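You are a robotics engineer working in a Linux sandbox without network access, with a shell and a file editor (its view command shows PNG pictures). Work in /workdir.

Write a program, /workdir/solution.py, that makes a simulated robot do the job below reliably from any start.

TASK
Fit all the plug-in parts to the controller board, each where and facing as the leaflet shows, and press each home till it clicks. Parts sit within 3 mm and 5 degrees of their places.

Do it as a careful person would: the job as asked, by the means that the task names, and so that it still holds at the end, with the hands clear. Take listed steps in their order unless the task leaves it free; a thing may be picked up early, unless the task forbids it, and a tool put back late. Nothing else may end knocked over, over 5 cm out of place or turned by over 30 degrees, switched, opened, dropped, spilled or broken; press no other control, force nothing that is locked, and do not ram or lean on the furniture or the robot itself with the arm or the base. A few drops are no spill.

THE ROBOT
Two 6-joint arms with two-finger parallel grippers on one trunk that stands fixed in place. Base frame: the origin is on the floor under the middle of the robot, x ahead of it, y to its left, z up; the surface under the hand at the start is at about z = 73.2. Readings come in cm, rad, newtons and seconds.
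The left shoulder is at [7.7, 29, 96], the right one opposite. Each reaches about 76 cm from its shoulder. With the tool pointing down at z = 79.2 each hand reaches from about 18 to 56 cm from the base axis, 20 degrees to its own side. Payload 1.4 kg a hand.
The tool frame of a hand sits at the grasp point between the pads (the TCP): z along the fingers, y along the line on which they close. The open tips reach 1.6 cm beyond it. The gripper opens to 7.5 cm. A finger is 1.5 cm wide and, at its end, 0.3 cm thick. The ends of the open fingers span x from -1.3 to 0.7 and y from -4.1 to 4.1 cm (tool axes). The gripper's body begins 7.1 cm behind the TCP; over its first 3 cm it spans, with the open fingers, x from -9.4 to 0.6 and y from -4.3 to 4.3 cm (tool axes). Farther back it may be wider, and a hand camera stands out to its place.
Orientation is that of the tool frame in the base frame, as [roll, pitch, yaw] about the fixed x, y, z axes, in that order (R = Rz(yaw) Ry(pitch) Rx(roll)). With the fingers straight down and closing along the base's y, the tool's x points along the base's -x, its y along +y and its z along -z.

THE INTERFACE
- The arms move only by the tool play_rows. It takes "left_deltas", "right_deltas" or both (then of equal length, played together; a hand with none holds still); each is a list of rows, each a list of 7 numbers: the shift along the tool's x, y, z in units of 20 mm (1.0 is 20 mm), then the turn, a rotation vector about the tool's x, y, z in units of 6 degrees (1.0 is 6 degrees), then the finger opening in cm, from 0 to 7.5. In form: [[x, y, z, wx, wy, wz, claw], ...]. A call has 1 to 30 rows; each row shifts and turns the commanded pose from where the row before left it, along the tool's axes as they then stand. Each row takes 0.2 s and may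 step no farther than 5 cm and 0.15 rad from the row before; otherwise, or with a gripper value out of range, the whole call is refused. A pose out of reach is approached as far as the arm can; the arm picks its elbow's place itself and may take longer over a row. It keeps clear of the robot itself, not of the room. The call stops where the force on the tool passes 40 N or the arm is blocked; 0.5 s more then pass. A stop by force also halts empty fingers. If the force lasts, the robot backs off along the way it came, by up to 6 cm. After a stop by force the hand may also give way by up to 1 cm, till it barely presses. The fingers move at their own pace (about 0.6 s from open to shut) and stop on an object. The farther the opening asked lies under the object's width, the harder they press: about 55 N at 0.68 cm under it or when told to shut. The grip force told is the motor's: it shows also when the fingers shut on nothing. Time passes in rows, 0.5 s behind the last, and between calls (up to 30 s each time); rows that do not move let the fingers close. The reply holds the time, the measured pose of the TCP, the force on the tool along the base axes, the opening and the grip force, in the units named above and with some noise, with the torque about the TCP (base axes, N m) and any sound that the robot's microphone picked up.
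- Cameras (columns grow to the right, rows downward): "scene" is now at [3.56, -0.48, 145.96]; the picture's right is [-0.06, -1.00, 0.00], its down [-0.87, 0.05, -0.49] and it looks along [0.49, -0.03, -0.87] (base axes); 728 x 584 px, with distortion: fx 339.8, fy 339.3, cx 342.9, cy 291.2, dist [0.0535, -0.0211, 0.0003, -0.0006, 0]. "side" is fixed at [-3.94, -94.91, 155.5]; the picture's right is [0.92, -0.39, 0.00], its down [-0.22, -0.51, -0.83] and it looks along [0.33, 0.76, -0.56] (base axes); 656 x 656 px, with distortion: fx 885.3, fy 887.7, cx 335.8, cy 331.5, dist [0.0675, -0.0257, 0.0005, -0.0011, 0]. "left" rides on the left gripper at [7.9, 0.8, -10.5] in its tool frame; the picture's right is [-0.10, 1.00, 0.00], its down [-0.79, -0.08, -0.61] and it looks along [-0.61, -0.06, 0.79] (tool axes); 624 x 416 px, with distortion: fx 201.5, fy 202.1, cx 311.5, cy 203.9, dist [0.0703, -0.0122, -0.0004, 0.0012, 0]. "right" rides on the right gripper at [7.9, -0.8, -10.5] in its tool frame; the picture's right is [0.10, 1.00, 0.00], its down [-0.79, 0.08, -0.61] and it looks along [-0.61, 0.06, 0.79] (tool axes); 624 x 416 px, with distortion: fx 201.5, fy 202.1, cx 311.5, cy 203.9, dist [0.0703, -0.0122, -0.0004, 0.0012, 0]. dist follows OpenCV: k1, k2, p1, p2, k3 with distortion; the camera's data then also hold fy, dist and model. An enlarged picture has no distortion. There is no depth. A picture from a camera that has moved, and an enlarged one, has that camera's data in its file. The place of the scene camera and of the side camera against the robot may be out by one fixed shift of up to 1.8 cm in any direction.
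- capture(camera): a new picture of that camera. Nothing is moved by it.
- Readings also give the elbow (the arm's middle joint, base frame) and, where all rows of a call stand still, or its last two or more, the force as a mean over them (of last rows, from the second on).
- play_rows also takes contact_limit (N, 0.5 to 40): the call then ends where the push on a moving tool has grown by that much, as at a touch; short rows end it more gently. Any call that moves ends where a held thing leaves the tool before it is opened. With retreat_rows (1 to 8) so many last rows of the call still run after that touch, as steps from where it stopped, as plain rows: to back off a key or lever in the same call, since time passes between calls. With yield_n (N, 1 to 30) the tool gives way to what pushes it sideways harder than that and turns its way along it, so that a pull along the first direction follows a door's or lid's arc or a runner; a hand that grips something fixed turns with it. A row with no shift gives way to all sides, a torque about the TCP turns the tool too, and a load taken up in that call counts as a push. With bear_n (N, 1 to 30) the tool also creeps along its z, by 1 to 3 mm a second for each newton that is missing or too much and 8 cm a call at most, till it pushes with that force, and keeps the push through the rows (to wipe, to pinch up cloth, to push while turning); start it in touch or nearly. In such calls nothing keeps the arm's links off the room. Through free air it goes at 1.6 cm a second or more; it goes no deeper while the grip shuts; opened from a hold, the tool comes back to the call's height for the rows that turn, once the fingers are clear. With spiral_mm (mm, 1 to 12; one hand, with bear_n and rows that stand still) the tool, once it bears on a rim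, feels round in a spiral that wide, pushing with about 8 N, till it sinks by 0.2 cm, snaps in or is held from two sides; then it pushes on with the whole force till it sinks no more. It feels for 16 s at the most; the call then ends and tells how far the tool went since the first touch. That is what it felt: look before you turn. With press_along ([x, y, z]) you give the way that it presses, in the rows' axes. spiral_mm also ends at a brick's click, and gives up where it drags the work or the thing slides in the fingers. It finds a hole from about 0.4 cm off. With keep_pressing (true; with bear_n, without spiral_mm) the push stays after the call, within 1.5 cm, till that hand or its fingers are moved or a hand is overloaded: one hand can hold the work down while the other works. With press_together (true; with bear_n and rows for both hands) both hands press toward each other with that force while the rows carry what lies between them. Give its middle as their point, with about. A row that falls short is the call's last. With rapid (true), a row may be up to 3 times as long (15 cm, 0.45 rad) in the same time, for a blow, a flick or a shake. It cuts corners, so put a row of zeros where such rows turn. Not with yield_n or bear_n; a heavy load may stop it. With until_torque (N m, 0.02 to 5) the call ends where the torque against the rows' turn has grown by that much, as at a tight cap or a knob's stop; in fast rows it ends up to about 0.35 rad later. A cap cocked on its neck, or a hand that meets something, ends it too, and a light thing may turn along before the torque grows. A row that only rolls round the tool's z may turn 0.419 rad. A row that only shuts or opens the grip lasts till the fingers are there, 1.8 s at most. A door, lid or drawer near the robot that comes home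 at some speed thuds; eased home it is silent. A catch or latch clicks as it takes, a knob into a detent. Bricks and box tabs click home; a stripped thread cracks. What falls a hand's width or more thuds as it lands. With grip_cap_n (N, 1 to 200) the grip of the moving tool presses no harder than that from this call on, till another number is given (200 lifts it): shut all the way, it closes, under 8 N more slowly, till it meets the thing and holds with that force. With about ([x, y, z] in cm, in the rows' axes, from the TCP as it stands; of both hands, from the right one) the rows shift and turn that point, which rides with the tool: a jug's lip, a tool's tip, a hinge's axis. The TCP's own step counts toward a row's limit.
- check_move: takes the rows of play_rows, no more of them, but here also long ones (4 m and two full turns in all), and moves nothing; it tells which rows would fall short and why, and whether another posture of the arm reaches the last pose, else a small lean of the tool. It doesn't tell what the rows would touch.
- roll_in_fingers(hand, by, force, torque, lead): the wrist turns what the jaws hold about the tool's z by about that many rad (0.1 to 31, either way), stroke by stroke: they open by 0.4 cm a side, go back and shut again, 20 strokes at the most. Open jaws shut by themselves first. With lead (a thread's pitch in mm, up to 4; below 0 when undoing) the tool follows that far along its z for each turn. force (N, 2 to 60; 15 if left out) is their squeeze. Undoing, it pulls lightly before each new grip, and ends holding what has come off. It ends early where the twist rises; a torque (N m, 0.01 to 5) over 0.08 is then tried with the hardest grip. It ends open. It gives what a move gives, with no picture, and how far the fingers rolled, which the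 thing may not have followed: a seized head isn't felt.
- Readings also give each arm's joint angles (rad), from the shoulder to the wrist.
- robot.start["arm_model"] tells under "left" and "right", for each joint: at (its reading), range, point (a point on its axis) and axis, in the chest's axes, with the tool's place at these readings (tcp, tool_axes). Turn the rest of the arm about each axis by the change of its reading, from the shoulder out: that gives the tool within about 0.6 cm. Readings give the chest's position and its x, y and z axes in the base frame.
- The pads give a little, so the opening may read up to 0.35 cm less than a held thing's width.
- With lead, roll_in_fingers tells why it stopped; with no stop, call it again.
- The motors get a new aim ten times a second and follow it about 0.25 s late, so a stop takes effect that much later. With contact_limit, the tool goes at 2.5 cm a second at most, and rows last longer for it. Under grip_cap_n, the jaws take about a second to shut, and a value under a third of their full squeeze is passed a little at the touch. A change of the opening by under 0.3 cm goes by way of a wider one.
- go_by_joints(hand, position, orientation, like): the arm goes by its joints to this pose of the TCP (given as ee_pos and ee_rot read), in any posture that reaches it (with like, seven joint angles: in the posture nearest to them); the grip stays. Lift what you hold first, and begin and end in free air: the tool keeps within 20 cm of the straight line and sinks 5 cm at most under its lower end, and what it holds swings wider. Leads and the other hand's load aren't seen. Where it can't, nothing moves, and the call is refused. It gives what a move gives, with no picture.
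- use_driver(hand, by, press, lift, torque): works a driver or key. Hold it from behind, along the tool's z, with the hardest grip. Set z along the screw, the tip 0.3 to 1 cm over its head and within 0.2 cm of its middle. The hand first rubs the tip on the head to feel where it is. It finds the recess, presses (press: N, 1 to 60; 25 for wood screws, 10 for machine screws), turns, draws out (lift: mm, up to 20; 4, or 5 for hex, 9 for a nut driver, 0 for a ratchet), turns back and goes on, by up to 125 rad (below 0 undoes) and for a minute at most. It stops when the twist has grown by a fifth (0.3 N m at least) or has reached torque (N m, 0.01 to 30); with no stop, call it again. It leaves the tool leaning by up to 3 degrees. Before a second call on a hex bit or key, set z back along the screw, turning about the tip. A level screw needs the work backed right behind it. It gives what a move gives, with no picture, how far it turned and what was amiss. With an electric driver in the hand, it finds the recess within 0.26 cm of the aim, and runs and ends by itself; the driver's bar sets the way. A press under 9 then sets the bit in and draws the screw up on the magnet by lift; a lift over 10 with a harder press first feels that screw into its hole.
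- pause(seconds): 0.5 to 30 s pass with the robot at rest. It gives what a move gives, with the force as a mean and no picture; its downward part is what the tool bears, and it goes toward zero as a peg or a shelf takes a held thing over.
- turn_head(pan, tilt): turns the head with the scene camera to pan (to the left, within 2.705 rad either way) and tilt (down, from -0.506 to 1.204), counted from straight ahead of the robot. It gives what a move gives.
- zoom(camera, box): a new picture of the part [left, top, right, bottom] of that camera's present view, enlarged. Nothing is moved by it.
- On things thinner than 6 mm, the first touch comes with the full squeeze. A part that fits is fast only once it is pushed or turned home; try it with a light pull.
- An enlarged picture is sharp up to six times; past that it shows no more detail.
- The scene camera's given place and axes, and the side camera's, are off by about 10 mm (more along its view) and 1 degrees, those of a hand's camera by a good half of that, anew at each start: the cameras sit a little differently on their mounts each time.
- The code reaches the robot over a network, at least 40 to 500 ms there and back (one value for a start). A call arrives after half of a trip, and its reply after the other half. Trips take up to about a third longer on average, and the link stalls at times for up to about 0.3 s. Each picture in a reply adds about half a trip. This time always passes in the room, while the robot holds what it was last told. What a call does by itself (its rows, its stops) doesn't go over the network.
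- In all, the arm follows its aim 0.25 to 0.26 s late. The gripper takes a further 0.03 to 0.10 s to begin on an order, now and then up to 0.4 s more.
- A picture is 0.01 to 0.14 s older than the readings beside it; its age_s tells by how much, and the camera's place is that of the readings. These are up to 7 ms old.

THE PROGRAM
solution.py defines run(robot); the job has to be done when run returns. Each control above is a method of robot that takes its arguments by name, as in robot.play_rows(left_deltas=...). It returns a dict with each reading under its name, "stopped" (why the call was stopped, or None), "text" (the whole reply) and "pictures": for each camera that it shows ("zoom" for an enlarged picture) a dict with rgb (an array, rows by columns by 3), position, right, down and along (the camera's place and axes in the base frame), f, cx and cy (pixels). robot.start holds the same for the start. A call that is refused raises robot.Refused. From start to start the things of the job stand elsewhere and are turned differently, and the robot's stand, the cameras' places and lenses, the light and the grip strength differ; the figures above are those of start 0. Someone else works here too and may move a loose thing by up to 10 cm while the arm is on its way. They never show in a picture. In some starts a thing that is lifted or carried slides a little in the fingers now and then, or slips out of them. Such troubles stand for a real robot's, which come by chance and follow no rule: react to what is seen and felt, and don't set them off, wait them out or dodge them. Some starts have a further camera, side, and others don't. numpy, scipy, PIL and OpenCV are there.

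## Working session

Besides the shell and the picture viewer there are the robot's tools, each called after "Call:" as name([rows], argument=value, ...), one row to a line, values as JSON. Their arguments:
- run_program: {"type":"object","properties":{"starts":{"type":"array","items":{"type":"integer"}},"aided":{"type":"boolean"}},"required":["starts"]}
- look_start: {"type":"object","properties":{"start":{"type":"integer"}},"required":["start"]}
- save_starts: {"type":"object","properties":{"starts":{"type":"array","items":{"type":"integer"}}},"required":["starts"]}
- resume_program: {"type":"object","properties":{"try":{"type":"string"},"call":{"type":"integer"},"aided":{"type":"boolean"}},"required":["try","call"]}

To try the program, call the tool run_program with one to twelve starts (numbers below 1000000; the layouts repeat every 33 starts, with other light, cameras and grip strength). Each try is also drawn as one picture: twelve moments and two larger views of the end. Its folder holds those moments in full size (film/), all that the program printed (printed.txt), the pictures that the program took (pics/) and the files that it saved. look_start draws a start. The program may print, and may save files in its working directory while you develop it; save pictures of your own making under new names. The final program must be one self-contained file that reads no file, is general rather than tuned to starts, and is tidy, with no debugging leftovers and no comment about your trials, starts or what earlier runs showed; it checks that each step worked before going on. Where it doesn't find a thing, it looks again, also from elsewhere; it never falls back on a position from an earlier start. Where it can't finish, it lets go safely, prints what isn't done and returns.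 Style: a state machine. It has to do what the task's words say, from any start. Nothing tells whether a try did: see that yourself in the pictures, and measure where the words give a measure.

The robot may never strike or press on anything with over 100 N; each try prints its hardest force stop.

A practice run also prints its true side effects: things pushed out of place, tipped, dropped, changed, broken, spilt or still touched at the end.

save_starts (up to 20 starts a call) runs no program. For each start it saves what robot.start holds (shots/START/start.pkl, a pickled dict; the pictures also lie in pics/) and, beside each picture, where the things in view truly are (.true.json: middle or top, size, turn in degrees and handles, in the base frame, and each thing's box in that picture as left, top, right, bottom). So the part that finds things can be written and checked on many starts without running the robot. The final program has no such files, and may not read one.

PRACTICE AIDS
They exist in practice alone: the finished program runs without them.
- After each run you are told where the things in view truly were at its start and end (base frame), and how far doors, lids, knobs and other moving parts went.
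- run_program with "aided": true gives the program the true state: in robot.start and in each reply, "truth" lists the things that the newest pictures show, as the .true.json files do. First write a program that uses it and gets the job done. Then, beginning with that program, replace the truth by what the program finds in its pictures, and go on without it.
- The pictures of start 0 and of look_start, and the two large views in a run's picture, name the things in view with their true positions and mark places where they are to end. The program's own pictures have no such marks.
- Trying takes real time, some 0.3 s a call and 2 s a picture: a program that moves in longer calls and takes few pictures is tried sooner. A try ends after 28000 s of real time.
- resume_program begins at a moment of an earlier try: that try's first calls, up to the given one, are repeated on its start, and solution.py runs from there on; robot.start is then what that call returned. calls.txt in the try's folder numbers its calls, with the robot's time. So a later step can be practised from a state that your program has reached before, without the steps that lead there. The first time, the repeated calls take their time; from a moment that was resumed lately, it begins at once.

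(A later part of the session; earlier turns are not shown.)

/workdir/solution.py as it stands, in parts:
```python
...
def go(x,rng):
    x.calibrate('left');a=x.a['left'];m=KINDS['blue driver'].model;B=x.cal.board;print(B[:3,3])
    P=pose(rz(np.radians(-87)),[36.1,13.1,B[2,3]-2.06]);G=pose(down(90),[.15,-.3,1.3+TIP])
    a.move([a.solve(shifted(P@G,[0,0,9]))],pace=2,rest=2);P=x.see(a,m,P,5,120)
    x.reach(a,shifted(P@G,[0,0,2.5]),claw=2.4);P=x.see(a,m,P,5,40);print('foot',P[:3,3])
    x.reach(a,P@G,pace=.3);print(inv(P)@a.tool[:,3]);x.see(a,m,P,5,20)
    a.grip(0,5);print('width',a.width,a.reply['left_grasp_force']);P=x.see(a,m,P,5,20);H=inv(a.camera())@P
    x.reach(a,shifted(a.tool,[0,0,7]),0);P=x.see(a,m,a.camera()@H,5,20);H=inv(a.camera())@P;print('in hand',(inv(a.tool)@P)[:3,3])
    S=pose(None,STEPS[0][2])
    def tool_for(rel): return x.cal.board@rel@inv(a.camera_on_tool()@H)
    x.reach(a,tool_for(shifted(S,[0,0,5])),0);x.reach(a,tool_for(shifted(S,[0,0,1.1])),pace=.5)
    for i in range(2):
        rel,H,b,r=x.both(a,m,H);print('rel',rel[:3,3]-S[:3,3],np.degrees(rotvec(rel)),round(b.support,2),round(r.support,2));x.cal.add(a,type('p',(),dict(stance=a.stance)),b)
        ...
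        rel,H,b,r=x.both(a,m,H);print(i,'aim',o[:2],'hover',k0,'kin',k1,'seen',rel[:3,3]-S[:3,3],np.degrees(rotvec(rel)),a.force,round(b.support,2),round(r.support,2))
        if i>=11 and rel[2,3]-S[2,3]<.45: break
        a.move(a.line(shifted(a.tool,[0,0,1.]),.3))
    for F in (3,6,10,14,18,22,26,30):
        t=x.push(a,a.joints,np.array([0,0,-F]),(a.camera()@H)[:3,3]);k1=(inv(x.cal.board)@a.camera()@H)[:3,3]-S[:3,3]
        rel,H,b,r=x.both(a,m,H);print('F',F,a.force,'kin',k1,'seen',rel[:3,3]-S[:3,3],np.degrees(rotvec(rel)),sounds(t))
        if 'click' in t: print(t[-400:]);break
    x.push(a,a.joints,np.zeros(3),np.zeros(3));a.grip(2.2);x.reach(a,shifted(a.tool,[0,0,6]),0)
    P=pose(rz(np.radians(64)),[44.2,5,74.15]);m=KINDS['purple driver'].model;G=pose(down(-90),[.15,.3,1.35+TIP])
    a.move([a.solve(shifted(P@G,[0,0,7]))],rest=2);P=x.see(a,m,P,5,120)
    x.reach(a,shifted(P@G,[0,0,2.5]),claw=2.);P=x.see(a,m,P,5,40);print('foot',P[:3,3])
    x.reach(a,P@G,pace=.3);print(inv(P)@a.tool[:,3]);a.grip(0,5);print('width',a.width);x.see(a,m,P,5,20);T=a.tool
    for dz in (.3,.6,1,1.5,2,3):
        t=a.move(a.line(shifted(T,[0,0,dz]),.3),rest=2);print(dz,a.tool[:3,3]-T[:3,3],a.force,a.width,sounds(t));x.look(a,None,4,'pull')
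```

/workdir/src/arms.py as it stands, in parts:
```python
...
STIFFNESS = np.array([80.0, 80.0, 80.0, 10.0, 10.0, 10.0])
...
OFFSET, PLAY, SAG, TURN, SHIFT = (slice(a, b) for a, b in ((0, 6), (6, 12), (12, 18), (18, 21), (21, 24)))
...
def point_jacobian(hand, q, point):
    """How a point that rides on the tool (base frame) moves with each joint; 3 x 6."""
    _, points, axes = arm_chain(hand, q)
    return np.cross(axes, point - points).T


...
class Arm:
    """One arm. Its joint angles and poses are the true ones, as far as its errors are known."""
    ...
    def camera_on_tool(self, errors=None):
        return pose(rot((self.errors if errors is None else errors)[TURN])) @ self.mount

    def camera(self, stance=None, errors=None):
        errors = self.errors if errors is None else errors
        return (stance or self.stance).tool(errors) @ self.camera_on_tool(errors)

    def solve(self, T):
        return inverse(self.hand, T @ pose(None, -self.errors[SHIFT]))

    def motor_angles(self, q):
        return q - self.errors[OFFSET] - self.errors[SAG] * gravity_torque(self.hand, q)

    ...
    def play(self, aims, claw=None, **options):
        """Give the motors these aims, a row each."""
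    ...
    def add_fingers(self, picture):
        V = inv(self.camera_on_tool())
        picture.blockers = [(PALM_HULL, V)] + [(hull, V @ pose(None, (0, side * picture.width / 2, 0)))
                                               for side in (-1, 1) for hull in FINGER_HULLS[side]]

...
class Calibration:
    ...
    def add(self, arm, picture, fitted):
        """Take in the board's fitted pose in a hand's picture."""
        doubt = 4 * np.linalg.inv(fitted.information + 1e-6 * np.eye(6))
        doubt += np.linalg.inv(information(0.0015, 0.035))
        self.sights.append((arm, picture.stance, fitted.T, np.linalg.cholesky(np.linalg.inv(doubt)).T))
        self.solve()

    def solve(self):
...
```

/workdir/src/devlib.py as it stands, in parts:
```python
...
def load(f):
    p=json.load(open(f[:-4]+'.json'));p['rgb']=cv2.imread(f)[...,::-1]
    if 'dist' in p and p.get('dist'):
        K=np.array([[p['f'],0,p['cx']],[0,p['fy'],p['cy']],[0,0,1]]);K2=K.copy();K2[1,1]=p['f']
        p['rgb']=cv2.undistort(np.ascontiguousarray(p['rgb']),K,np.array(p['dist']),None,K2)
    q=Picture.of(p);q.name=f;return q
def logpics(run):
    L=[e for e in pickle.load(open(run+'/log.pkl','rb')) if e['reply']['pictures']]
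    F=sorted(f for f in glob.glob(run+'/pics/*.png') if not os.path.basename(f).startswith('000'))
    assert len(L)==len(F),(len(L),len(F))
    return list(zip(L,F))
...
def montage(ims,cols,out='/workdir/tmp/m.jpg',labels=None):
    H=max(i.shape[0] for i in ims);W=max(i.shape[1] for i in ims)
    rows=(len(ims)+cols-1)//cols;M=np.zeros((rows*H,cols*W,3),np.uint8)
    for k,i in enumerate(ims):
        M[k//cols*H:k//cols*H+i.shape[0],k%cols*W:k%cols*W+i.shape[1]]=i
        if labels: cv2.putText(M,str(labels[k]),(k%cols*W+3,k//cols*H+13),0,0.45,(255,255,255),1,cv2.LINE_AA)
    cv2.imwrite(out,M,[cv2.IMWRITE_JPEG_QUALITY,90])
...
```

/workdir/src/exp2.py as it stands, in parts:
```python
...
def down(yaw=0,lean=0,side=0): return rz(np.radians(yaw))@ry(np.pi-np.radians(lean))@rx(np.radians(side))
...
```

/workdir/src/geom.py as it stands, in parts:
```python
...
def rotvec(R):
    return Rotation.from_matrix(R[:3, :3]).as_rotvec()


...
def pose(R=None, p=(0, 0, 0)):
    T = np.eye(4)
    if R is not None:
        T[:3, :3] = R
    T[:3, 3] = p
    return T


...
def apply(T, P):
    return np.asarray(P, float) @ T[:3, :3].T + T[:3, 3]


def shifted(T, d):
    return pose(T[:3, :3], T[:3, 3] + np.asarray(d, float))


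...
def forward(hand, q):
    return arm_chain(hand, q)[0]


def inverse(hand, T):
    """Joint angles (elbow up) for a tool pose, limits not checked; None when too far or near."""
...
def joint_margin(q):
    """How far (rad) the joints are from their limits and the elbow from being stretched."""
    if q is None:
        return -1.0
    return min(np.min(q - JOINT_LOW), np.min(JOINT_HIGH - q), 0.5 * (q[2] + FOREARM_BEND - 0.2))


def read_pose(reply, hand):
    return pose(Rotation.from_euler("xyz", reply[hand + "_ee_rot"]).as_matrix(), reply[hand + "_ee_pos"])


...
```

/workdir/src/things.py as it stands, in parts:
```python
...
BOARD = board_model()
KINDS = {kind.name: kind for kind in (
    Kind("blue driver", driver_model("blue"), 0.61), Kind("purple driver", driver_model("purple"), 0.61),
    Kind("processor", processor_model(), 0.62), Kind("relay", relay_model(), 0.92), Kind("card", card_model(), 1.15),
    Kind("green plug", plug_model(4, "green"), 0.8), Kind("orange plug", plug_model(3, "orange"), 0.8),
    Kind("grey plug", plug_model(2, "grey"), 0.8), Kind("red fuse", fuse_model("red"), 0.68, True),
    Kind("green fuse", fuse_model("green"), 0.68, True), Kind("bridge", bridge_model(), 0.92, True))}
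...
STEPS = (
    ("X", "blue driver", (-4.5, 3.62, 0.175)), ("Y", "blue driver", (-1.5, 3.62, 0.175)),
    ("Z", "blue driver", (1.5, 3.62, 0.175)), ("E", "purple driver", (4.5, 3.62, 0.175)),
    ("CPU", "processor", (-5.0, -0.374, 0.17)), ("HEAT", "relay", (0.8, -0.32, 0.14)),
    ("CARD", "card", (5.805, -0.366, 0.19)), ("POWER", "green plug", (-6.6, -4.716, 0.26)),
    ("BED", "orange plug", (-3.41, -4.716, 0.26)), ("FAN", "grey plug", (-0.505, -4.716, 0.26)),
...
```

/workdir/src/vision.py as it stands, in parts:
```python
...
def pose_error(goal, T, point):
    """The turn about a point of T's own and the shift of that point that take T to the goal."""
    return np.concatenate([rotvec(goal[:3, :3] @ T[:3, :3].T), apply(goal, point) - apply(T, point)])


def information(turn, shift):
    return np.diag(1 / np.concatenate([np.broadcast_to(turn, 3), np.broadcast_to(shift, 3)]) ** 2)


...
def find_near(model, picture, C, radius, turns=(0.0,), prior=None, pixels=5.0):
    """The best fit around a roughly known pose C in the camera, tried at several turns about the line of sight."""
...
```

```bash
cd /workdir; python3 - <<'E'
s=open('solution.py').read()
s=s.replace("G=pose(down(90),[.15,-.3,1.3+TIP])","G=pose(down(90,25),[0,0,1.75])@pose(None,[.25,0,-1.1])")
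s=s.replace("G=pose(down(-90),[.15,.3,1.35+TIP])","G=pose(down(-90,10),[0,0,1.85])@pose(None,[.25,0,-1.1])").replace("claw=2.);","claw=2.4);")
open('solution.py','w').write(s)
E
python3 - <<'E'
import sys;sys.path.insert(0,'/workdir/src')
from exp2 import *
B=pose(rz(-np.pi/2),[47.,-.9,75.26]);G=pose(down(90,25),[0,0,1.75])@pose(None,[.25,0,-1.1])
for z in(0,5):
    q=inverse('left',B@pose(None,np.add(STEPS[0][2],[0,0,z]))@G);print(q,joint_margin(q))
P=pose(rz(np.radians(64)),[44.2,5,74.15]);G=pose(down(-90,10),[0,0,1.85])@pose(None,[.25,0,-1.1])
for z in(0,7):
    q=inverse('left',shifted(P@G,[0,0,z]));print(q,joint_margin(q))
E
```

```text
[0.57 0.91 1.31 0.54 0.23 0.53] 0.4369690729871095
[0.57 0.84 1.24 0.69 0.23 0.53] 0.4003046812738218
[0.58 0.9  1.36 0.71 0.02 0.12] 0.46079346480330075
[0.58 0.8  1.25 0.92 0.02 0.12] 0.4068911539646882
```

Call:
run_program(starts=[0])

```text
start 0: the program ran to its end; ended at 227 s after 179 calls; force stops 0; side effects: none; picture: runs/013_start0/film.png
truly, at the start (base frame, cm): stepper driver middle [36.1, 13.1, 74.3], turned -87.0 degrees; stepper driver middle [49.2, -4.5, 75.4], turned -175.0 degrees; stepper driver middle [59.4, 1.1, 74.3], turned -116.0 degrees; stepper driver middle [44.2, 5.0, 75.3], turned 64.0 degrees; processor module middle [40.1, -1.6, 75.2], turned -126.0 degrees; relay middle [34.2, 1.8, 74.9], turned 76.0 degrees; memory card middle [54.8, 28.0, 75.0], turned -90.0 degrees; terminal plug middle [37.1, -22.4, 74.2], turned -21.0 degrees; terminal plug middle [59.2, -3.9, 74.2], turned 90.0 degrees; terminal plug middle [29.4, -14.1, 74.2], turned -58.0 degrees; flat fuse middle [38.2, -14.7, 73.4], turned -4.0 degrees; flat fuse middle [51.3, -11.0, 74.2], turned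 -49.0 degrees; fan bridge middle [54.1, -26.0, 75.8], turned -90.0 degrees; nozzle pack middle [47.5, 44.5, 74.1], turned -170.0 degrees
truly, at the end (base frame, cm): stepper driver middle [62.2, -14.2, 74.2], turned 71.0 degrees; stepper driver middle [49.2, -4.5, 75.4], turned -175.0 degrees; stepper driver middle [59.4, 1.1, 74.3], turned -116.0 degrees; stepper driver middle [44.2, 5.0, 75.3], turned 64.0 degrees; processor module middle [40.1, -1.6, 75.2], turned -126.0 degrees; relay middle [34.2, 1.8, 74.9], turned 76.0 degrees; memory card middle [54.8, 28.0, 75.0], turned -90.0 degrees; terminal plug middle [37.1, -22.4, 74.2], turned -21.0 degrees; terminal plug middle [59.2, -3.9, 74.2], turned 90.0 degrees; terminal plug middle [29.4, -14.1, 74.2], turned -58.0 degrees; flat fuse middle [38.2, -14.7, 73.4], turned -4.0 degrees; flat fuse middle [51.3, -11.0, 74.2], turned -49.0 degrees; fan bridge middle [54.1, -26.0, 75.8], turned -90.0 degrees; controller board leaflet middle [72.8, 9.1, 86.5], turned -91.0 degrees; scrap tray middle [50.5, -51.0, 74.6], turned -90.0 degrees
truly, parts that move: teal spares box right lid wing turns from 90 (shut) to 0 (open) degrees: 0 at the start, 0 to 0 on the way, 0 at the end; teal spares box lid flap turns from 90 (shut) to 0 (open) degrees: 0 at the start, 0 to 0 on the way, 0 at the end
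.56] kin [ 0.02 -0.21  0.52] seen [ 0.1  -0.28  0.49] [-0.01  0.39  0.14] [ 2.24 -1.04  3.38] 0.61 0.77
6 aim [ 0.11 -0.15] hover [ 0.13 -0.16  0.55] kin [ 0.09 -0.16  0.46] seen [ 0.11 -0.32  0.48] [-0.05 -0.12  0.07] [-2.95  1.34  1.88] 0.36 0.77
7 aim [ 0.07 -0.1 ] hover [ 0.2  -0.15  0.81] kin [0.37 0.21 0.63] seen [0.38 0.05 0.65] [ 0.52 -0.54 -0.14] [-1.45  0.55  1.69] 0.35 0.75
8 aim [0.12 0.01] hover [-0.   -0.13  0.58] kin [ 0.1  -0.15  0.56] seen [ 0.12 -0.23  0.56] [-0.44  0.09 -0.06] [-6.26  3.97  3.47] 0.36 0.76
9 aim [-0.06 -0.02] hover [-0.05 -0.13  0.62] kin [-0.01 -0.12  0.5 ] seen [ 0.1  -0.19  0.5 ] [-0.33  0.04 -0.18] [ 2.42 -1.31  3.04] 0.61 0.75
10 aim [-0.15 -0.12] hover [-0.18 -0.17  0.62] kin [-0.13 -0.11  0.56] seen [-0.09 -0.24  0.56] [-0.31 -0.06 -0.04] [ 1.99 -1.85  2.92] 0.37 0.75
11 aim [0.05 0.05] hover [-0.02  0.03  0.76] kin [-0.01  0.02  0.66] seen [ 0.01 -0.02  0.65] [0.01 0.06 0.07] [ 1.48 -0.78  1.92] 0.61 0.76
12 aim [ 0.04 -0.04] hover [-0.09  0.01  0.79] kin [-0.17  0.09  0.57] seen [-0.16 -0.06  0.61] [-0.21  0.03  0.19] [-0.01  0.08  4.07] 0.37 0.76
13 aim [0.16 0.15] hover [0.13 0.33 0.81] kin [0.13 0.37 0.6 ] seen [0.2  0.29 0.58] [ 0.33 -0.1   0.14] [ 2.72 -2.16  3.69] 0.59 0.75
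F 3 [-0.82 -0.07  0.66] kin [-0.04  0.44  1.12] seen [0.01 0.54 0.97] [-0.26  0.26 -0.05] []
F 6 [-0.72  0.22  2.96] kin [-0.19  0.07  0.55] seen [-0.18 -0.07  0.61] [-1.2   0.63  0.18] []
F 10 [ 0.56 -1.    6.06] kin [-0.13 -0.1   0.38] seen [-0.07  0.08  0.38] [-0.84  0.43  0.23] []
F 14 [ 0.3   0.36 10.76] kin [-0.16 -0.2   0.21] seen [-0.09 -0.13  0.19] [-1.47  0.78  0.07] []
F 18 [ 0.34  0.03 13.03] kin [-0.27 -0.24 -0.32] seen [-0.2  -0.09 -0.39] [-1.76  0.87  0.19] []
F 22 [-1.13  0.53 19.17] kin [-0.21 -0.34 -0.45] seen [-0.21 -0.38 -0.41] [-1.88  0.97 -0.03] []
F 26 [-2.92  2.33 24.45] kin [-0.35 -0.56 -0.72] seen [-0.31 -0.56 -0.76] [-2.56  1.35  0.09] []
F 30 [-0.26  0.32 26.84] kin [-0.45 -0.84 -1.31] seen [-0.47 -0.97 -1.2 ] [-3.4  1.6 -0.1] []
part 0.0 [-0.  0. -0.] [0. 0. 0.]
part 0.0 [-0. -0.  0.] [0. 0. 0.]
foot [44.2   5.   74.15]
[-0.64 -7.03 13.88  1.  ]
width 0.0
part 0.0 [0. 0. 0.] [ 0. -0.  0.]
0.3 [ 0.9  -1.28 16.23] [ 3.03 -1.73  2.1 ] 0.0 []
0.6 [ 0.95 -1.36 13.86] [-5.45  3.27 -1.98] 0.0 []
1 [ 0.64 -1.43 14.16] [-5.31  2.95 -2.24] 0.0 []
1.5 [ 0.7  -0.99 14.57] [-4.97  3.25 -2.29] 0.0 []
2 [ 0.3  -1.18 15.02] [-4.81  2.97 -2.58] 0.0 []
3 [ 0.14 -0.63 15.74] [-4.61  3.14 -2.48] 0.0 []
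real s 187.5139262676239
```

```bash
cd /workdir; cat runs/013_start0/printed.txt | head -32 | tail -26
```

```text
[47.08 -1.01 75.26]
part 0.85 [ 0.57 -0.16  0.06] [-0.41  0.15 -0.13]
part 0.83 [-0.35 -0.25  0.23] [ 0.02 -0.09  0.  ]
foot [35.72 13.17 73.07]
[-0.21 -1.    2.47  1.  ]
part 0.85 [-0.11  0.57 -3.26] [0.   0.06 0.06]
width 1.42 54.8
part 0.83 [ 1.1   1.21 -1.12] [-0.04  0.17  0.08]
part 0.8 [-0.    0.2  -0.09] [-0.02  0.    0.01]
in hand [0.11 0.01 2.56]
rel [ 0.05 -0.02  1.24] [-0.24 -0.09 -0.03] 0.59 0.75
rel [0.1  0.19 1.14] [ 0.24 -0.28 -0.01] 0.6 0.74
0 aim [ 0. -0.] hover [-0.09  0.05  0.9 ] kin [0.4  0.44 0.93] seen [0.38 0.45 0.93] [ 0.99 -0.53  0.08] [-0.18  0.17  1.65] 0.59 0.74
1 aim [-0.15 -0.15] hover [ 0.08 -0.06  1.01] kin [ 0.01 -0.04  0.75] seen [ 0.07 -0.11  0.72] [ 0.04 -0.28  0.08] [ 2.39 -1.66  0.79] 0.62 0.76
2 aim [0.1  0.13] hover [0.14 0.22 1.07] kin [0.27 0.37 0.52] seen [0.36 0.28 0.52] [ 0.14 -0.31  0.11] [ 0.44 -0.59  2.1 ] 0.61 0.75
3 aim [0.03 0.07] hover [-0.03  0.04  0.67] kin [-0.01  0.03  0.54] seen [ 0.01 -0.03  0.52] [-0.3   0.15  0.16] [ 2.39 -1.39  3.4 ] 0.61 0.75
4 aim [0.01 0.14] hover [0.18 0.26 0.9 ] kin [0.3  0.35 0.75] seen [0.29 0.33 0.71] [ 0.5  -0.41 -0.35] [ 2.15 -1.41  0.98] 0.58 0.75
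5 aim [ 0.1  -0.16] hover [-0.   -0.21  0.56] kin [ 0.02 -0.21  0.52] seen [ 0.1  -0.28  0.49] [-0.01  0.39  0.14] [ 2.24 -1.04  3.38] 0.61 0.77
6 aim [ 0.11 -0.15] hover [ 0.13 -0.16  0.55] kin [ 0.09 -0.16  0.46] seen [ 0.11 -0.32  0.48] [-0.05 -0.12  0.07] [-2.95  1.34  1.88] 0.36 0.77
7 aim [ 0.07 -0.1 ] hover [ 0.2  -0.15  0.81] kin [0.37 0.21 0.63] seen [0.38 0.05 0.65] [ 0.52 -0.54 -0.14] [-1.45  0.55  1.69] 0.35 0.75
8 aim [0.12 0.01] hover [-0.   -0.13  0.58] kin [ 0.1  -0.15  0.56] seen [ 0.12 -0.23  0.56] [-0.44  0.09 -0.06] [-6.26  3.97  3.47] 0.36 0.76
9 aim [-0.06 -0.02] hover [-0.05 -0.13  0.62] kin [-0.01 -0.12  0.5 ] seen [ 0.1  -0.19  0.5 ] [-0.33  0.04 -0.18] [ 2.42 -1.31  3.04] 0.61 0.75
10 aim [-0.15 -0.12] hover [-0.18 -0.17  0.62] kin [-0.13 -0.11  0.56] seen [-0.09 -0.24  0.56] [-0.31 -0.06 -0.04] [ 1.99 -1.85  2.92] 0.37 0.75
11 aim [0.05 0.05] hover [-0.02  0.03  0.76] kin [-0.01  0.02  0.66] seen [ 0.01 -0.02  0.65] [0.01 0.06 0.07] [ 1.48 -0.78  1.92] 0.61 0.76
12 aim [ 0.04 -0.04] hover [-0.09  0.01  0.79] kin [-0.17  0.09  0.57] seen [-0.16 -0.06  0.61] [-0.21  0.03  0.19] [-0.01  0.08  4.07] 0.37 0.76
13 aim [0.16 0.15] hover [0.13 0.33 0.81] kin [0.13 0.37 0.6 ] seen [0.2  0.29 0.58] [ 0.33 -0.1   0.14] [ 2.72 -2.16  3.69] 0.59 0.75
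```

```bash
cd /workdir; cat > t5.py <<'E'
import sys;sys.path.insert(0,'src')
from devlib import *
from arms import *
LP=logpics('runs/013_start0');m=KINDS['blue driver'].model
print([(i,e['tag']) for i,(e,f) in enumerate(LP)][::4])
ims=[];lab=[]
for i in (7,9,13,16,23,26,28,31,32):
    e,f=LP[i];p=load(f);ims.append(np.ascontiguousarray(p.rgb[...,::-1]));lab.append('%d %s'%(i,e['tag']))
montage(ims,3,labels=lab)
E
python3 t5.py; tail -45 runs/013_start0/calls.txt | head -40 | tr '\n' ';'
```

```text
[(0, 'cal'), (4, 'part'), (8, 'both'), (12, 'both'), (16, 'both'), (20, 'both'), (24, 'both'), (28, 'both'), (32, 'part'), (36, 'pull'), (40, 'pull')]
135 141.8 s play_rows;136 141.8 s zoom;137 143.1 s play_rows;138 143.2 s zoom;139 144.4 s play_rows;140 144.5 s zoom;141 145.8 s play_rows;142 145.8 s zoom;143 147.1 s play_rows;144 147.1 s zoom;145 148.4 s play_rows;146 148.5 s zoom;147 149.8 s play_rows;148 149.8 s zoom;149 151.8 s play_rows;150 153.1 s play_rows;151 155.1 s play_rows;152 157.5 s play_rows;153 157.5 s zoom;154 160.5 s play_rows;155 161.9 s play_rows;156 163.2 s play_rows;157 163.3 s zoom;158 168.1 s play_rows;159 169.4 s play_rows;160 170.8 s play_rows;161 172.5 s play_rows;162 172.6 s zoom;163 174.0 s play_rows;164 174.0 s zoom;165 180.7 s play_rows;166 186.2 s play_rows;167 186.3 s zoom;168 192.9 s play_rows;169 196.6 s play_rows;170 196.7 s zoom;171 203.3 s play_rows;172 206.9 s play_rows;173 206.9 s zoom;174 213.5 s play_rows;
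```

View /workdir/tmp/m.jpg

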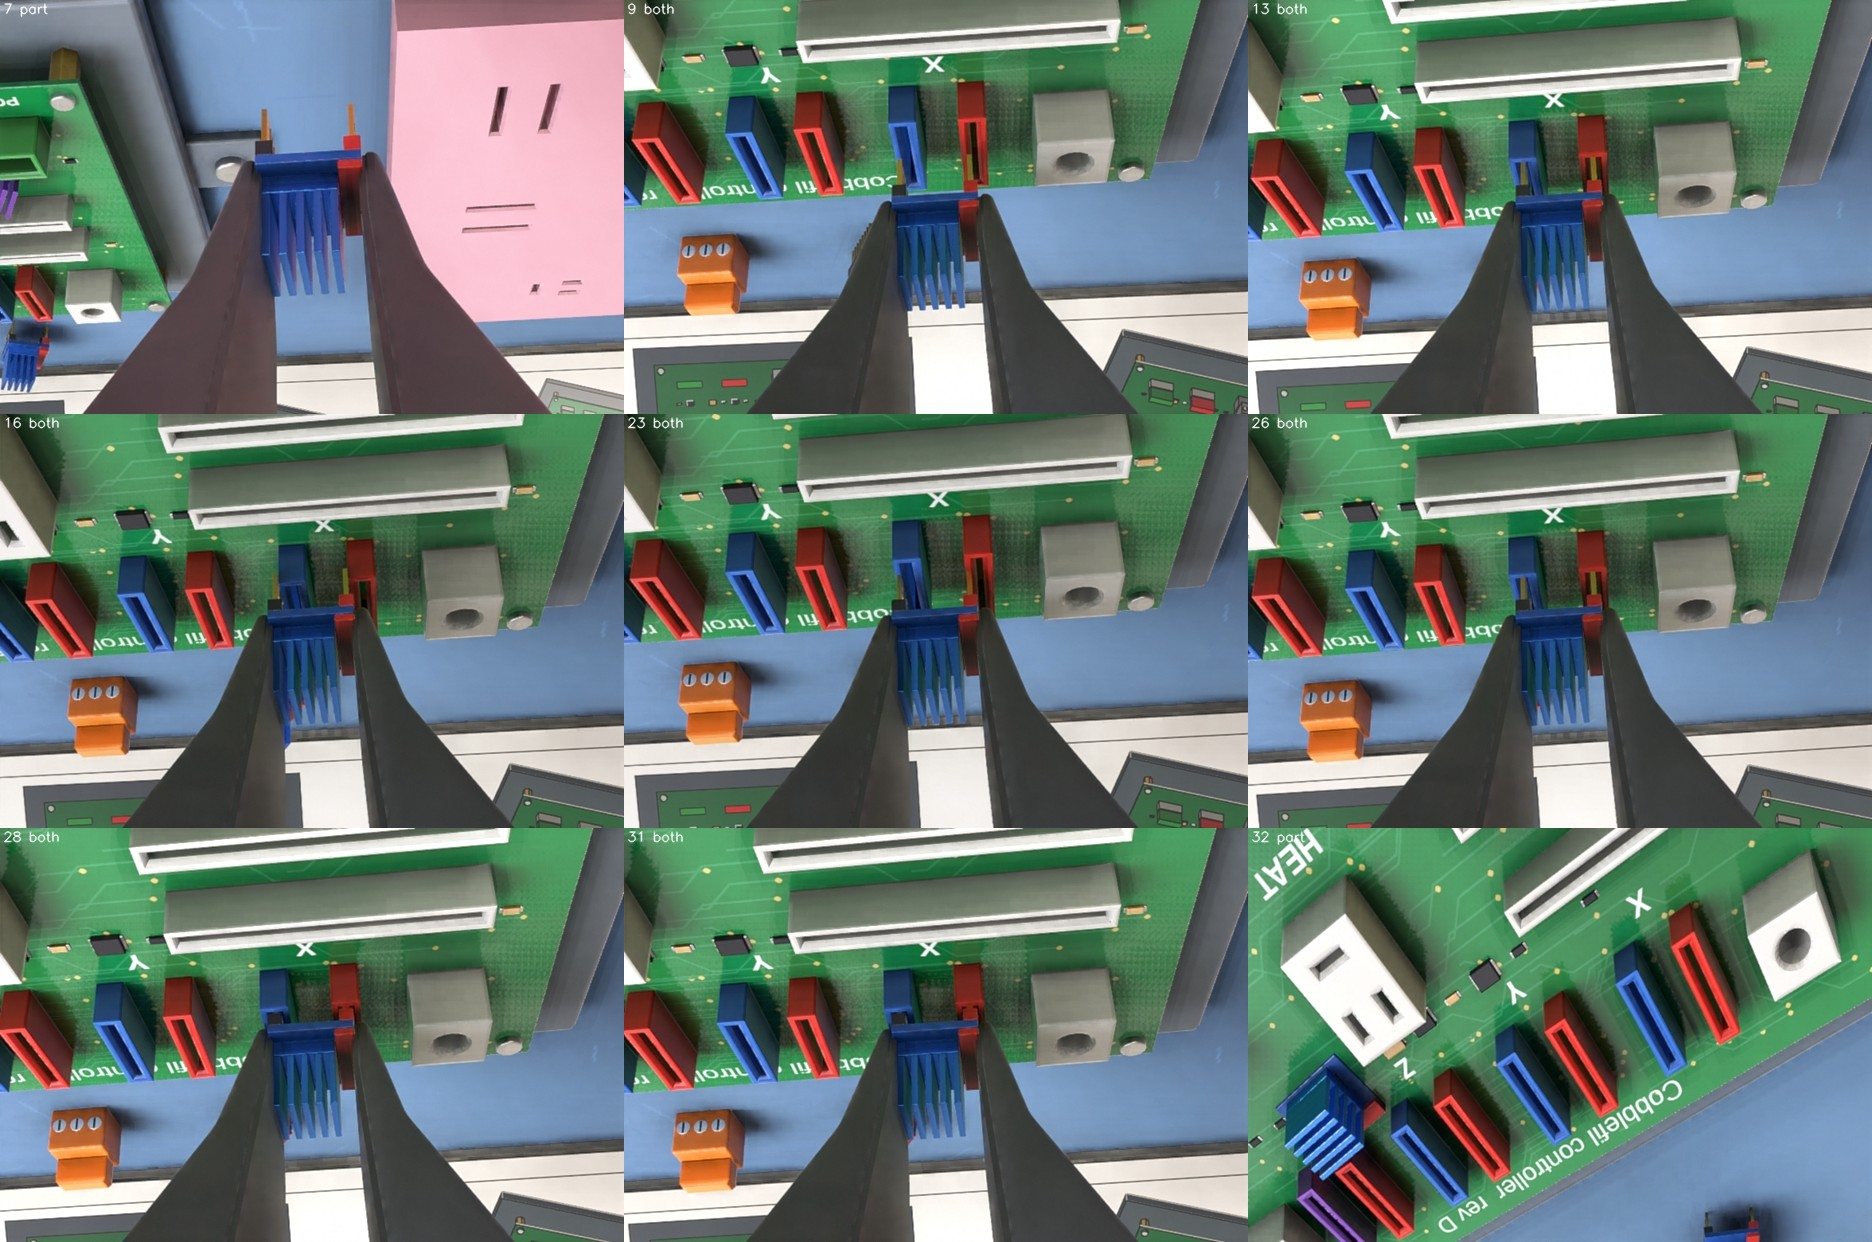

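```bash
cd /workdir; cat > t5.py <<'E'
import sys;sys.path.insert(0,'src')
from devlib import *
from arms import *
run='runs/013_start0'
LP=logpics(run);m=KINDS['blue driver'].model
class R: start=pickle.load(open('shots/0/start.pkl','rb'))
cal,board=pickle.load(open(run+'/cal.pkl','rb'));a=Arm(R,'left');a.errors,a.mount=cal['left']
ims=[];lab=[];S=pose(None,STEPS[0][2]);H=LP[8][0]['part']
for i in range(8,32):
    e,f=LP[i];p=load(f);p.width=e['width'];a.add_fingers(p);st=e['stance']
    r=find_near(m,p,H,25,(0,),information(.05,[5,5,.3]));p.blockers.append((m,r.T))
    C=inv(a.camera(st))@board;b=find_near(BOARD,p,C,70,(0,))
    rel=inv(b.T)@r.T;er=pose_error(b.T,C,apply(S,m.centre))
    print(i,f[-12:-9],'rel',(rel[:3,3]-S[:3,3]).round(2),np.degrees(rotvec(rel)).round(1),'kin err',(b.T[:3,:3].T@er[3:]).round(2),round(b.support,2),round(r.support,2),'H',r.T[:3,3].round(2),e['part'][:3,3].round(2),(1000*(st.aim-st.read)).round())
    if i in(13,25,26,27,28,31):
        im=cv2.resize(p.rgb[110:290,240:400,::-1],None,fx=2.2,fy=2.2,interpolation=cv2.INTER_CUBIC);ims.append((255*(im/255.)**.7).astype(np.uint8));lab.append(i)
montage(ims,3,labels=lab)
E
python3 t5.py
```

```text
8 033 rel [ 0.05 -0.    1.23] [-0.3 -0.1  0.1] kin err [ 0.01 -0.   -0.01] 0.59 0.75 H [-0.32 -2.11 15.63] [-0.32 -2.1  15.61] [ -1.  -2.  25. -31.  -1.   0.]
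9 038 rel [0.1  0.19 1.14] [ 0.2 -0.3  0. ] kin err [ 0.    0.01 -0.  ] 0.6 0.74 H [-0.32 -2.11 15.62] [-0.32 -2.1  15.61] [  1.  27.  22. -20.   1.   2.]
10 047 rel [0.38 0.45 0.93] [ 1.  -0.5  0.1] kin err [ 0.02 -0.01 -0.  ] 0.59 0.74 H [-0.32 -2.11 15.62] [-0.32 -2.11 15.62] [ -1.  32.   5. -15.  -1.   3.]
11 056 rel [ 0.07 -0.11  0.73] [ 0.2 -0.3  0.1] kin err [-0.06  0.06  0.03] 0.62 0.76 H [-0.32 -2.11 15.6 ] [-0.32 -2.11 15.61] [ -0.   7.  20. -25.   1.   1.]
12 064 rel [0.36 0.26 0.55] [ 0.7 -0.3  0.2] kin err [-0.09  0.09 -0.  ] 0.6 0.77 H [-0.32 -2.1  15.58] [-0.32 -2.11 15.61] [  1.  23.  28. -24.   2.   0.]
13 072 rel [ 0.01 -0.04  0.53] [-0.1  0.1  0.2] kin err [-0.01  0.05  0.02] 0.61 0.75 H [-0.32 -2.11 15.58] [-0.32 -2.11 15.6 ] [ -0.   2.  26. -37.  -3.   2.]
14 081 rel [0.29 0.34 0.72] [ 1.1 -0.4 -0.2] kin err [0.01 0.03 0.03] 0.59 0.76 H [-0.33 -2.1  15.62] [-0.33 -2.12 15.61] [ -1.   5.  27. -22.   1.   4.]
15 089 rel [ 0.1  -0.29  0.5 ] [0.1 0.4 0.1] kin err [-0.09  0.06  0.03] 0.6 0.77 H [-0.32 -2.11 15.58] [-0.32 -2.11 15.6 ] [ -1.   4.  27. -36.  -4.   2.]
16 097 rel [ 0.3  -0.28  0.46] [ 0.2 -0.2 -0.1] kin err [-0.22  0.12  0.01] 0.6 0.78 H [-0.32 -2.11 15.59] [-0.32 -2.11 15.59] [ 1. 30.  0. -5.  3.  2.]
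17 106 rel [0.56 0.07 0.64] [ 1.  -0.6 -0.1] kin err [-0.19  0.13  0.01] 0.59 0.77 H [-0.32 -2.1  15.58] [-0.32 -2.11 15.59] [ -0.  27.   9. -20.   2.  -0.]
18 114 rel [ 0.26 -0.24  0.56] [-0.4 -0.  -0.3] kin err [-0.16  0.09 -0.01] 0.6 0.77 H [-0.32 -2.11 15.6 ] [-0.32 -2.11 15.59] [ -0.  30.   5. -40.   2.   2.]
19 122 rel [ 0.1  -0.18  0.51] [-0.2 -0.1 -0.3] kin err [-0.11  0.07 -0.  ] 0.6 0.76 H [-0.32 -2.11 15.6 ] [-0.32 -2.11 15.59] [ -1.  -2.  40. -47.   1.   1.]
20 130 rel [ 0.04 -0.26  0.58] [-0.3 -0.2 -0.3] kin err [-0.17  0.14 -0.02] 0.6 0.75 H [-0.32 -2.11 15.58] [-0.32 -2.11 15.59] [  0.  -0.  39. -43.   1.   1.]
21 138 rel [ 0.01 -0.01  0.66] [0.5 0.1 0.1] kin err [-0.01  0.04  0.01] 0.61 0.77 H [-0.32 -2.09 15.59] [-0.32 -2.11 15.59] [ -0.   5.  32. -40.  -4.   1.]
22 146 rel [ 0.01 -0.06  0.62] [0.1 0.1 0.2] kin err [-0.18  0.14 -0.05] 0.6 0.76 H [-0.32 -2.1  15.57] [-0.33 -2.11 15.58] [  3.  28.  35. -38.   1.   2.]
23 154 rel [0.2  0.32 0.58] [ 0.6 -0.1  0.1] kin err [-0.07  0.08  0.01] 0.6 0.75 H [-0.32 -2.11 15.62] [-0.32 -2.11 15.59] [  2.   4.  27. -24.  -0.   1.]
24 158 rel [0.19 0.34 1.11] [0.5 0.3 0.1] kin err [-0.24  0.14  0.01] 0.6 0.75 H [-0.32 -2.1  15.61] [-0.33 -2.11 15.6 ] [ 0. 15. 10. 18. -6.  3.]
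25 160 rel [ 0.   -0.05  0.6 ] [-0.9  0.7  0.2] kin err [-0.2   0.11 -0.04] 0.6 0.76 H [-0.32 -2.1  15.59] [-0.32 -2.11 15.59] [ -0.  24.  23.  29. -10.   1.]
26 162 rel [ 0.   -0.09  0.52] [-1.   0.6  0.1] kin err [-0.14 -0.02 -0.13] 0.6 0.75 H [-0.32 -2.1  15.57] [-0.32 -2.1  15.58] [ -1.  56.  38.  57. -19.  -0.]
27 164 rel [-0.   -0.08  0.47] [-0.9  0.7  0.1] kin err [-0.16 -0.14 -0.25] 0.6 0.75 H [-0.32 -2.1  15.55] [-0.32 -2.1  15.57] [  1.  81.  51.  82. -27.   2.]
28 166 rel [-0.01 -0.01  0.04] [-0.9  0.8  0.2] kin err [-0.27 -0.23 -0.35] 0.6 0.73 H [-0.31 -2.1  15.54] [-0.32 -2.1  15.56] [  2.  98.  65. 112. -37.   1.]
29 169 rel [-0.01 -0.    0.04] [-0.8  0.7  0.2] kin err [-0.2  -0.32 -0.49] 0.59 0.73 H [-0.31 -2.1  15.55] [-0.32 -2.1  15.55] [ -1. 129.  82. 123. -44.   4.]
30 171 rel [-0.01 -0.01  0.04] [-1.2  0.9  0.2] kin err [-0.32 -0.51 -0.76] 0.6 0.73 H [-0.31 -2.1  15.54] [-0.32 -2.1  15.54] [  0. 151.  98. 135. -54.   2.]
31 173 rel [-0.02 -0.16 -0.02] [ 2.1  0.8 -0.3] kin err [-0.39 -0.45 -1.36] 0.29 0.73 H [-0.31 -2.1  15.54] [-0.32 -2.1  15.54] [  0. 170. 106. 158. -59.   5.]
```

View /workdir/tmp/m.jpg

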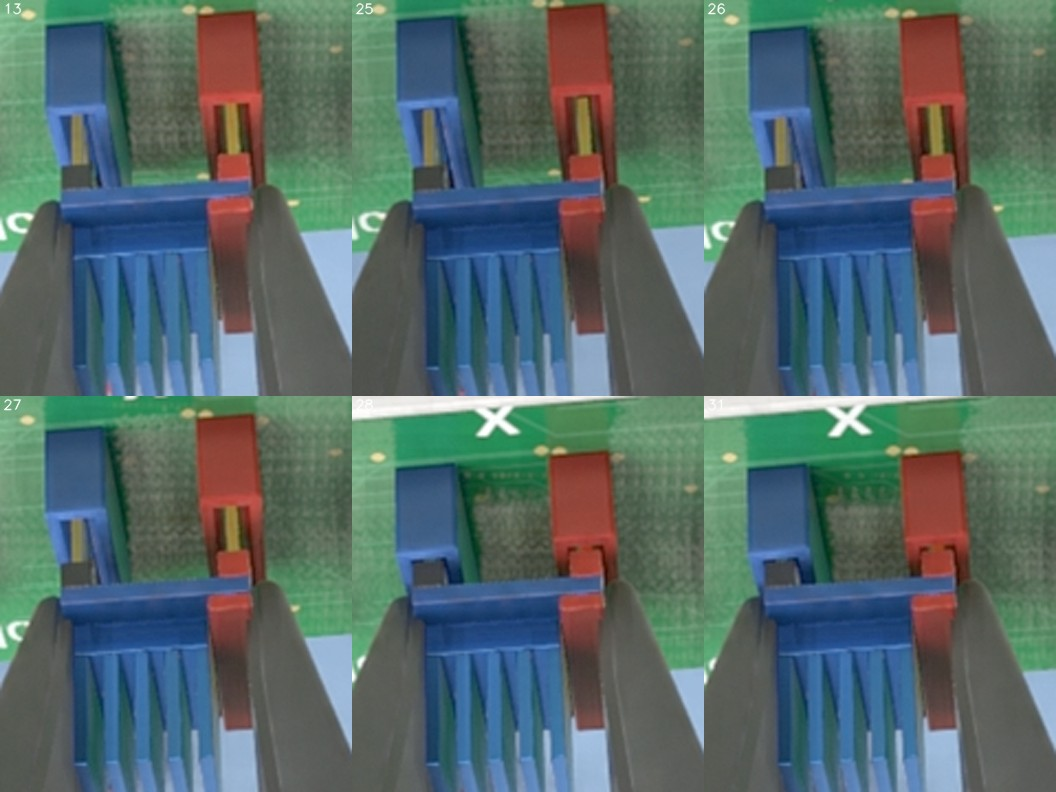

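```bash
cd /workdir; cat > t5.py <<'E'
import sys;sys.path.insert(0,'src')
from devlib import *
from arms import *
run='runs/013_start0'
LP=logpics(run);m=KINDS['blue driver'].model
class R: start=pickle.load(open('shots/0/start.pkl','rb'))
cal,board=pickle.load(open(run+'/cal.pkl','rb'));a=Arm(R,'left');a.errors,a.mount=cal['left']
C=None
for i in range(8,32):
    e,f=LP[i];p=load(f);p.width=e['width'];a.add_fingers(p);st=e['stance'];p.blockers.append((m,e['part']))
    C=inv(a.camera(st))@board if i<30 else b.T;b=find_near(BOARD,p,C,70,(0,))
    q=a.solve(board@inv(b.T)@inv(a.camera_on_tool()))
    print(i,'true-read',(1000*(q-st.read-a.errors[OFFSET]-a.errors[SAG]*st.load)).round(),'aim-read',(1000*(st.aim-st.read)).round(),st.read.round(3))
print(a.errors.reshape(-1,6))
E
python3 t5.py; ls runs/013_start0; ls runs/013_start0/film
```

```text
8 true-read [ 1.  0. -1.  1.  2.  3.] aim-read [ -1.  -2.  25. -31.  -1.   0.] [0.582 0.882 1.332 0.51  0.23  0.533]
9 true-read [ 0. -1. -0.  1.  1.  2.] aim-read [  1.  27.  22. -20.   1.   2.] [0.583 0.883 1.339 0.492 0.235 0.533]
10 true-read [ 1. -1. -1.  1.  2.  2.] aim-read [ -1.  32.   5. -15.  -1.   3.] [0.586 0.888 1.345 0.466 0.239 0.533]
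11 true-read [ 2.  1. -2.  3. -0.  3.] aim-read [ -0.   7.  20. -25.   1.   1.] [0.584 0.877 1.367 0.466 0.237 0.531]
12 true-read [ 2. -2.  0.  1.  1.  3.] aim-read [  1.  23.  28. -24.   2.   0.] [0.585 0.899 1.338 0.472 0.238 0.531]
13 true-read [ 0. -1.  1.  0. -2.  2.] aim-read [ -0.   2.  26. -37.  -3.   2.] [0.586 0.89  1.351 0.476 0.243 0.529]
14 true-read [ 1.  0. -1.  2.  1.  4.] aim-read [ -1.   5.  27. -22.   1.   4.] [0.586 0.887 1.353 0.459 0.24  0.523]
15 true-read [ 1.  1. -3.  3. -2. -0.] aim-read [ -1.   4.  27. -36.  -4.   2.] [0.591 0.881 1.369 0.466 0.25  0.533]
16 true-read [ 4. -2.  1. -1. -1.  0.] aim-read [ 1. 30.  0. -5.  3.  2.] [0.588 0.883 1.371 0.459 0.239 0.529]
17 true-read [ 5. -0. -2.  3.  2.  4.] aim-read [ -0.  27.   9. -20.   2.  -0.] [0.588 0.886 1.361 0.452 0.237 0.526]
18 true-read [ 3. -2.  2. -2. -2.  1.] aim-read [ -0.  30.   5. -40.   2.   2.] [0.588 0.888 1.355 0.476 0.238 0.525]
19 true-read [ 2. -2.  3. -3. -4. -1.] aim-read [ -1.  -2.  40. -47.   1.   1.] [0.586 0.886 1.36  0.471 0.238 0.523]
20 true-read [ 3. -2.  3. -1. -4. -1.] aim-read [  0.  -0.  39. -43.   1.   1.] [0.584 0.88  1.369 0.465 0.237 0.523]
21 true-read [-0. -1. -0.  1. -2.  3.] aim-read [ -0.   5.  32. -40.  -4.   1.] [0.587 0.884 1.358 0.47  0.246 0.524]
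22 true-read [ 3. -2. -1.  4.  1.  4.] aim-read [  3.  28.  35. -38.   1.   2.] [0.585 0.887 1.359 0.47  0.244 0.525]
23 true-read [ 1. -0.  0.  1.  2.  3.] aim-read [  2.   4.  27. -24.  -0.   1.] [0.587 0.892 1.348 0.464 0.246 0.526]
24 true-read [ 6.  1. -4.  3.  3.  5.] aim-read [ 0. 15. 10. 18. -6.  3.] [0.582 0.892 1.324 0.499 0.244 0.523]
25 true-read [ 4. -0. -4.  4.  2.  5.] aim-read [ -0.  24.  23.  29. -10.   1.] [0.583 0.902 1.324 0.507 0.241 0.523]
26 true-read [ 2. -3. -2. -0.  1.  2.] aim-read [ -1.  56.  38.  57. -19.  -0.] [0.584 0.906 1.324 0.51  0.239 0.525]
27 true-read [ 2. -5. -2. -3.  5.  2.] aim-read [  1.  81.  51.  82. -27.   2.] [0.584 0.909 1.325 0.51  0.235 0.524]
28 true-read [ 3. -5. -4. -6.  7.  1.] aim-read [  2.  98.  65. 112. -37.   1.] [0.583 0.919 1.326 0.503 0.234 0.525]
29 true-read [  2. -10.  -0.  -9.   9.   3.] aim-read [ -1. 129.  82. 123. -44.   4.] [0.583 0.923 1.324 0.505 0.231 0.523]
30 true-read [  2. -11.  -8.  -6.   9.   3.] aim-read [  0. 151.  98. 135. -54.   2.] [0.583 0.93  1.319 0.515 0.231 0.523]
31 true-read [  1. -23.  -8.  -8.  11.   3.] aim-read [  0. 170. 106. 158. -59.   5.] [0.583 0.942 1.32  0.516 0.227 0.523]
[[-0.003 -0.006  0.007  0.021  0.012  0.025]
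 [ 0.003  0.001  0.001  0.     0.002  0.001]
 [ 0.     0.     0.     0.005  0.004 -0.   ]
 [-0.    -0.009 -0.003  0.082  0.032  0.003]]
cal.pkl
calls.txt
film
film.png
log.pkl
pics
printed.txt
solution.py
00_0s.png
01_17s.png
02_33s.png
03_50s.png
04_67s.png
05_83s.png
06_94s.png
07_111s.png
08_132s.png
09_155s.png
10_193s.png
11_227s.png
```

View /workdir/runs/013_start0/film.png

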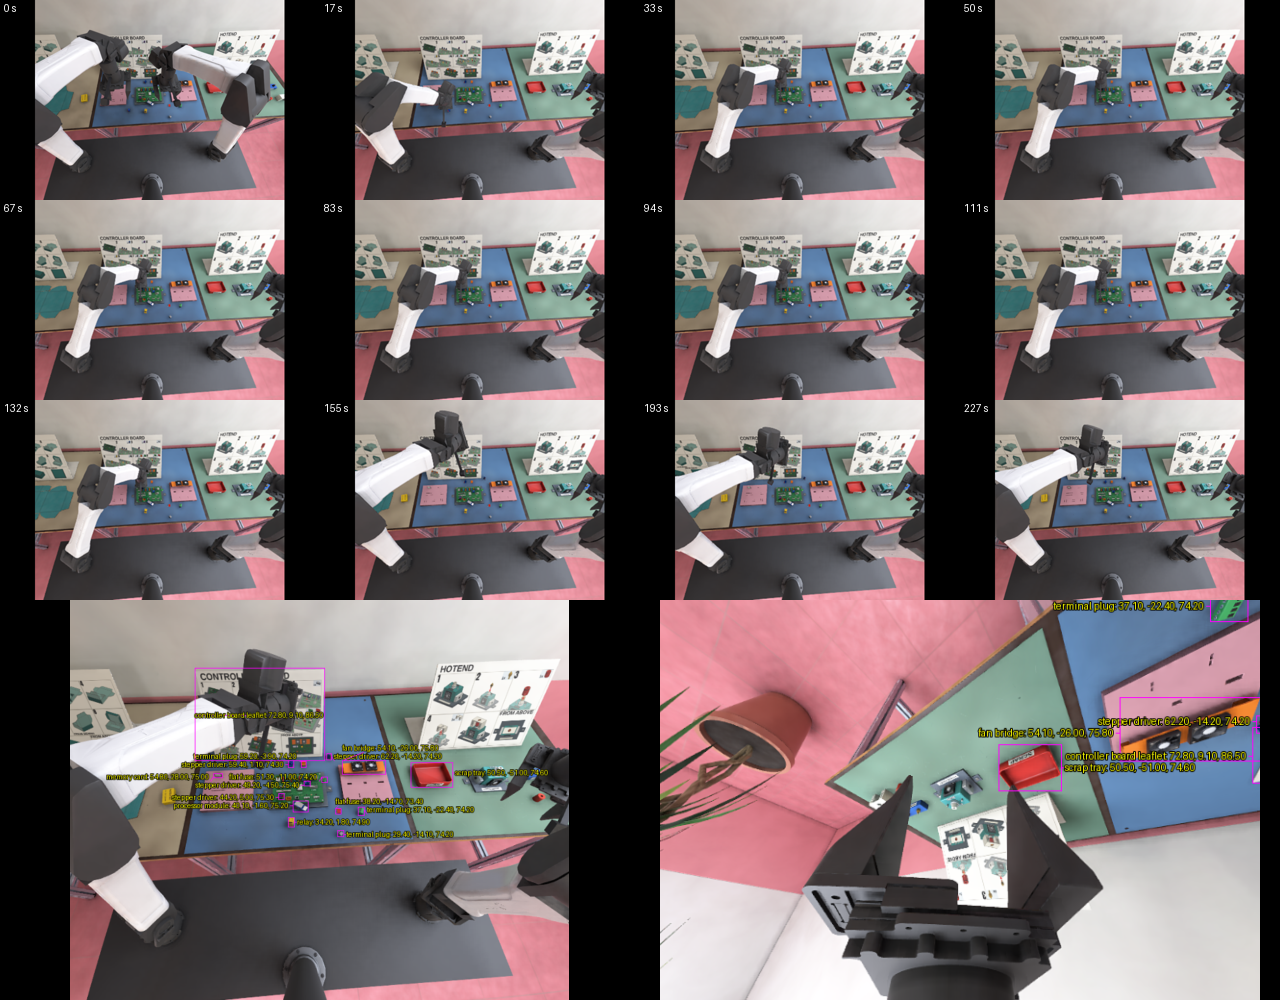

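```bash
cd /workdir
cat > solution.py <<'E'
import sys;sys.path.insert(0,'/workdir/src')
from exp2 import *
def brief(r):
    return {k:v for k,v in r.items() if not k.startswith(('right','chest','head','text','pictures','left_el','left_joint','left joints','left_force','left_wrist'))}
def run(robot):
    D='/workdir/runs/013_start0/';L=pickle.load(open(D+'log.pkl','rb'));cal,board=pickle.load(open(D+'cal.pkl','rb'))
    robot.start=dict(robot.start);S0=pickle.load(open('/workdir/shots/0/start.pkl','rb'));r0=robot.start;robot.start=S0
    a=Arm(robot,'left');a.errors,a.mount=cal['left'];st=L[26]['stance'];a.aim=st.aim;a.told=forward('left',a.aim);a.stance=st;a.claw=0;a.width=1.4
    q=a.joints;P=(a.camera()@L[26]['part'])[:3,3];J=point_jacobian('left',q,P)
    for F in (12,14,16,18,20,22,25,28,31,34,25,15,5,0):
        e=J.T@[0,0,-F]/100/STIFFNESS;a.play([a.motor_angles(q)+e]*3);print(F,(a.told[:3,3]-read_pose(a.reply,'left')[:3,3]).round(1),brief(a.reply))
        if a.reply['stopped']: print(a.reply['text']);break
E
```

```text
(no output)
```

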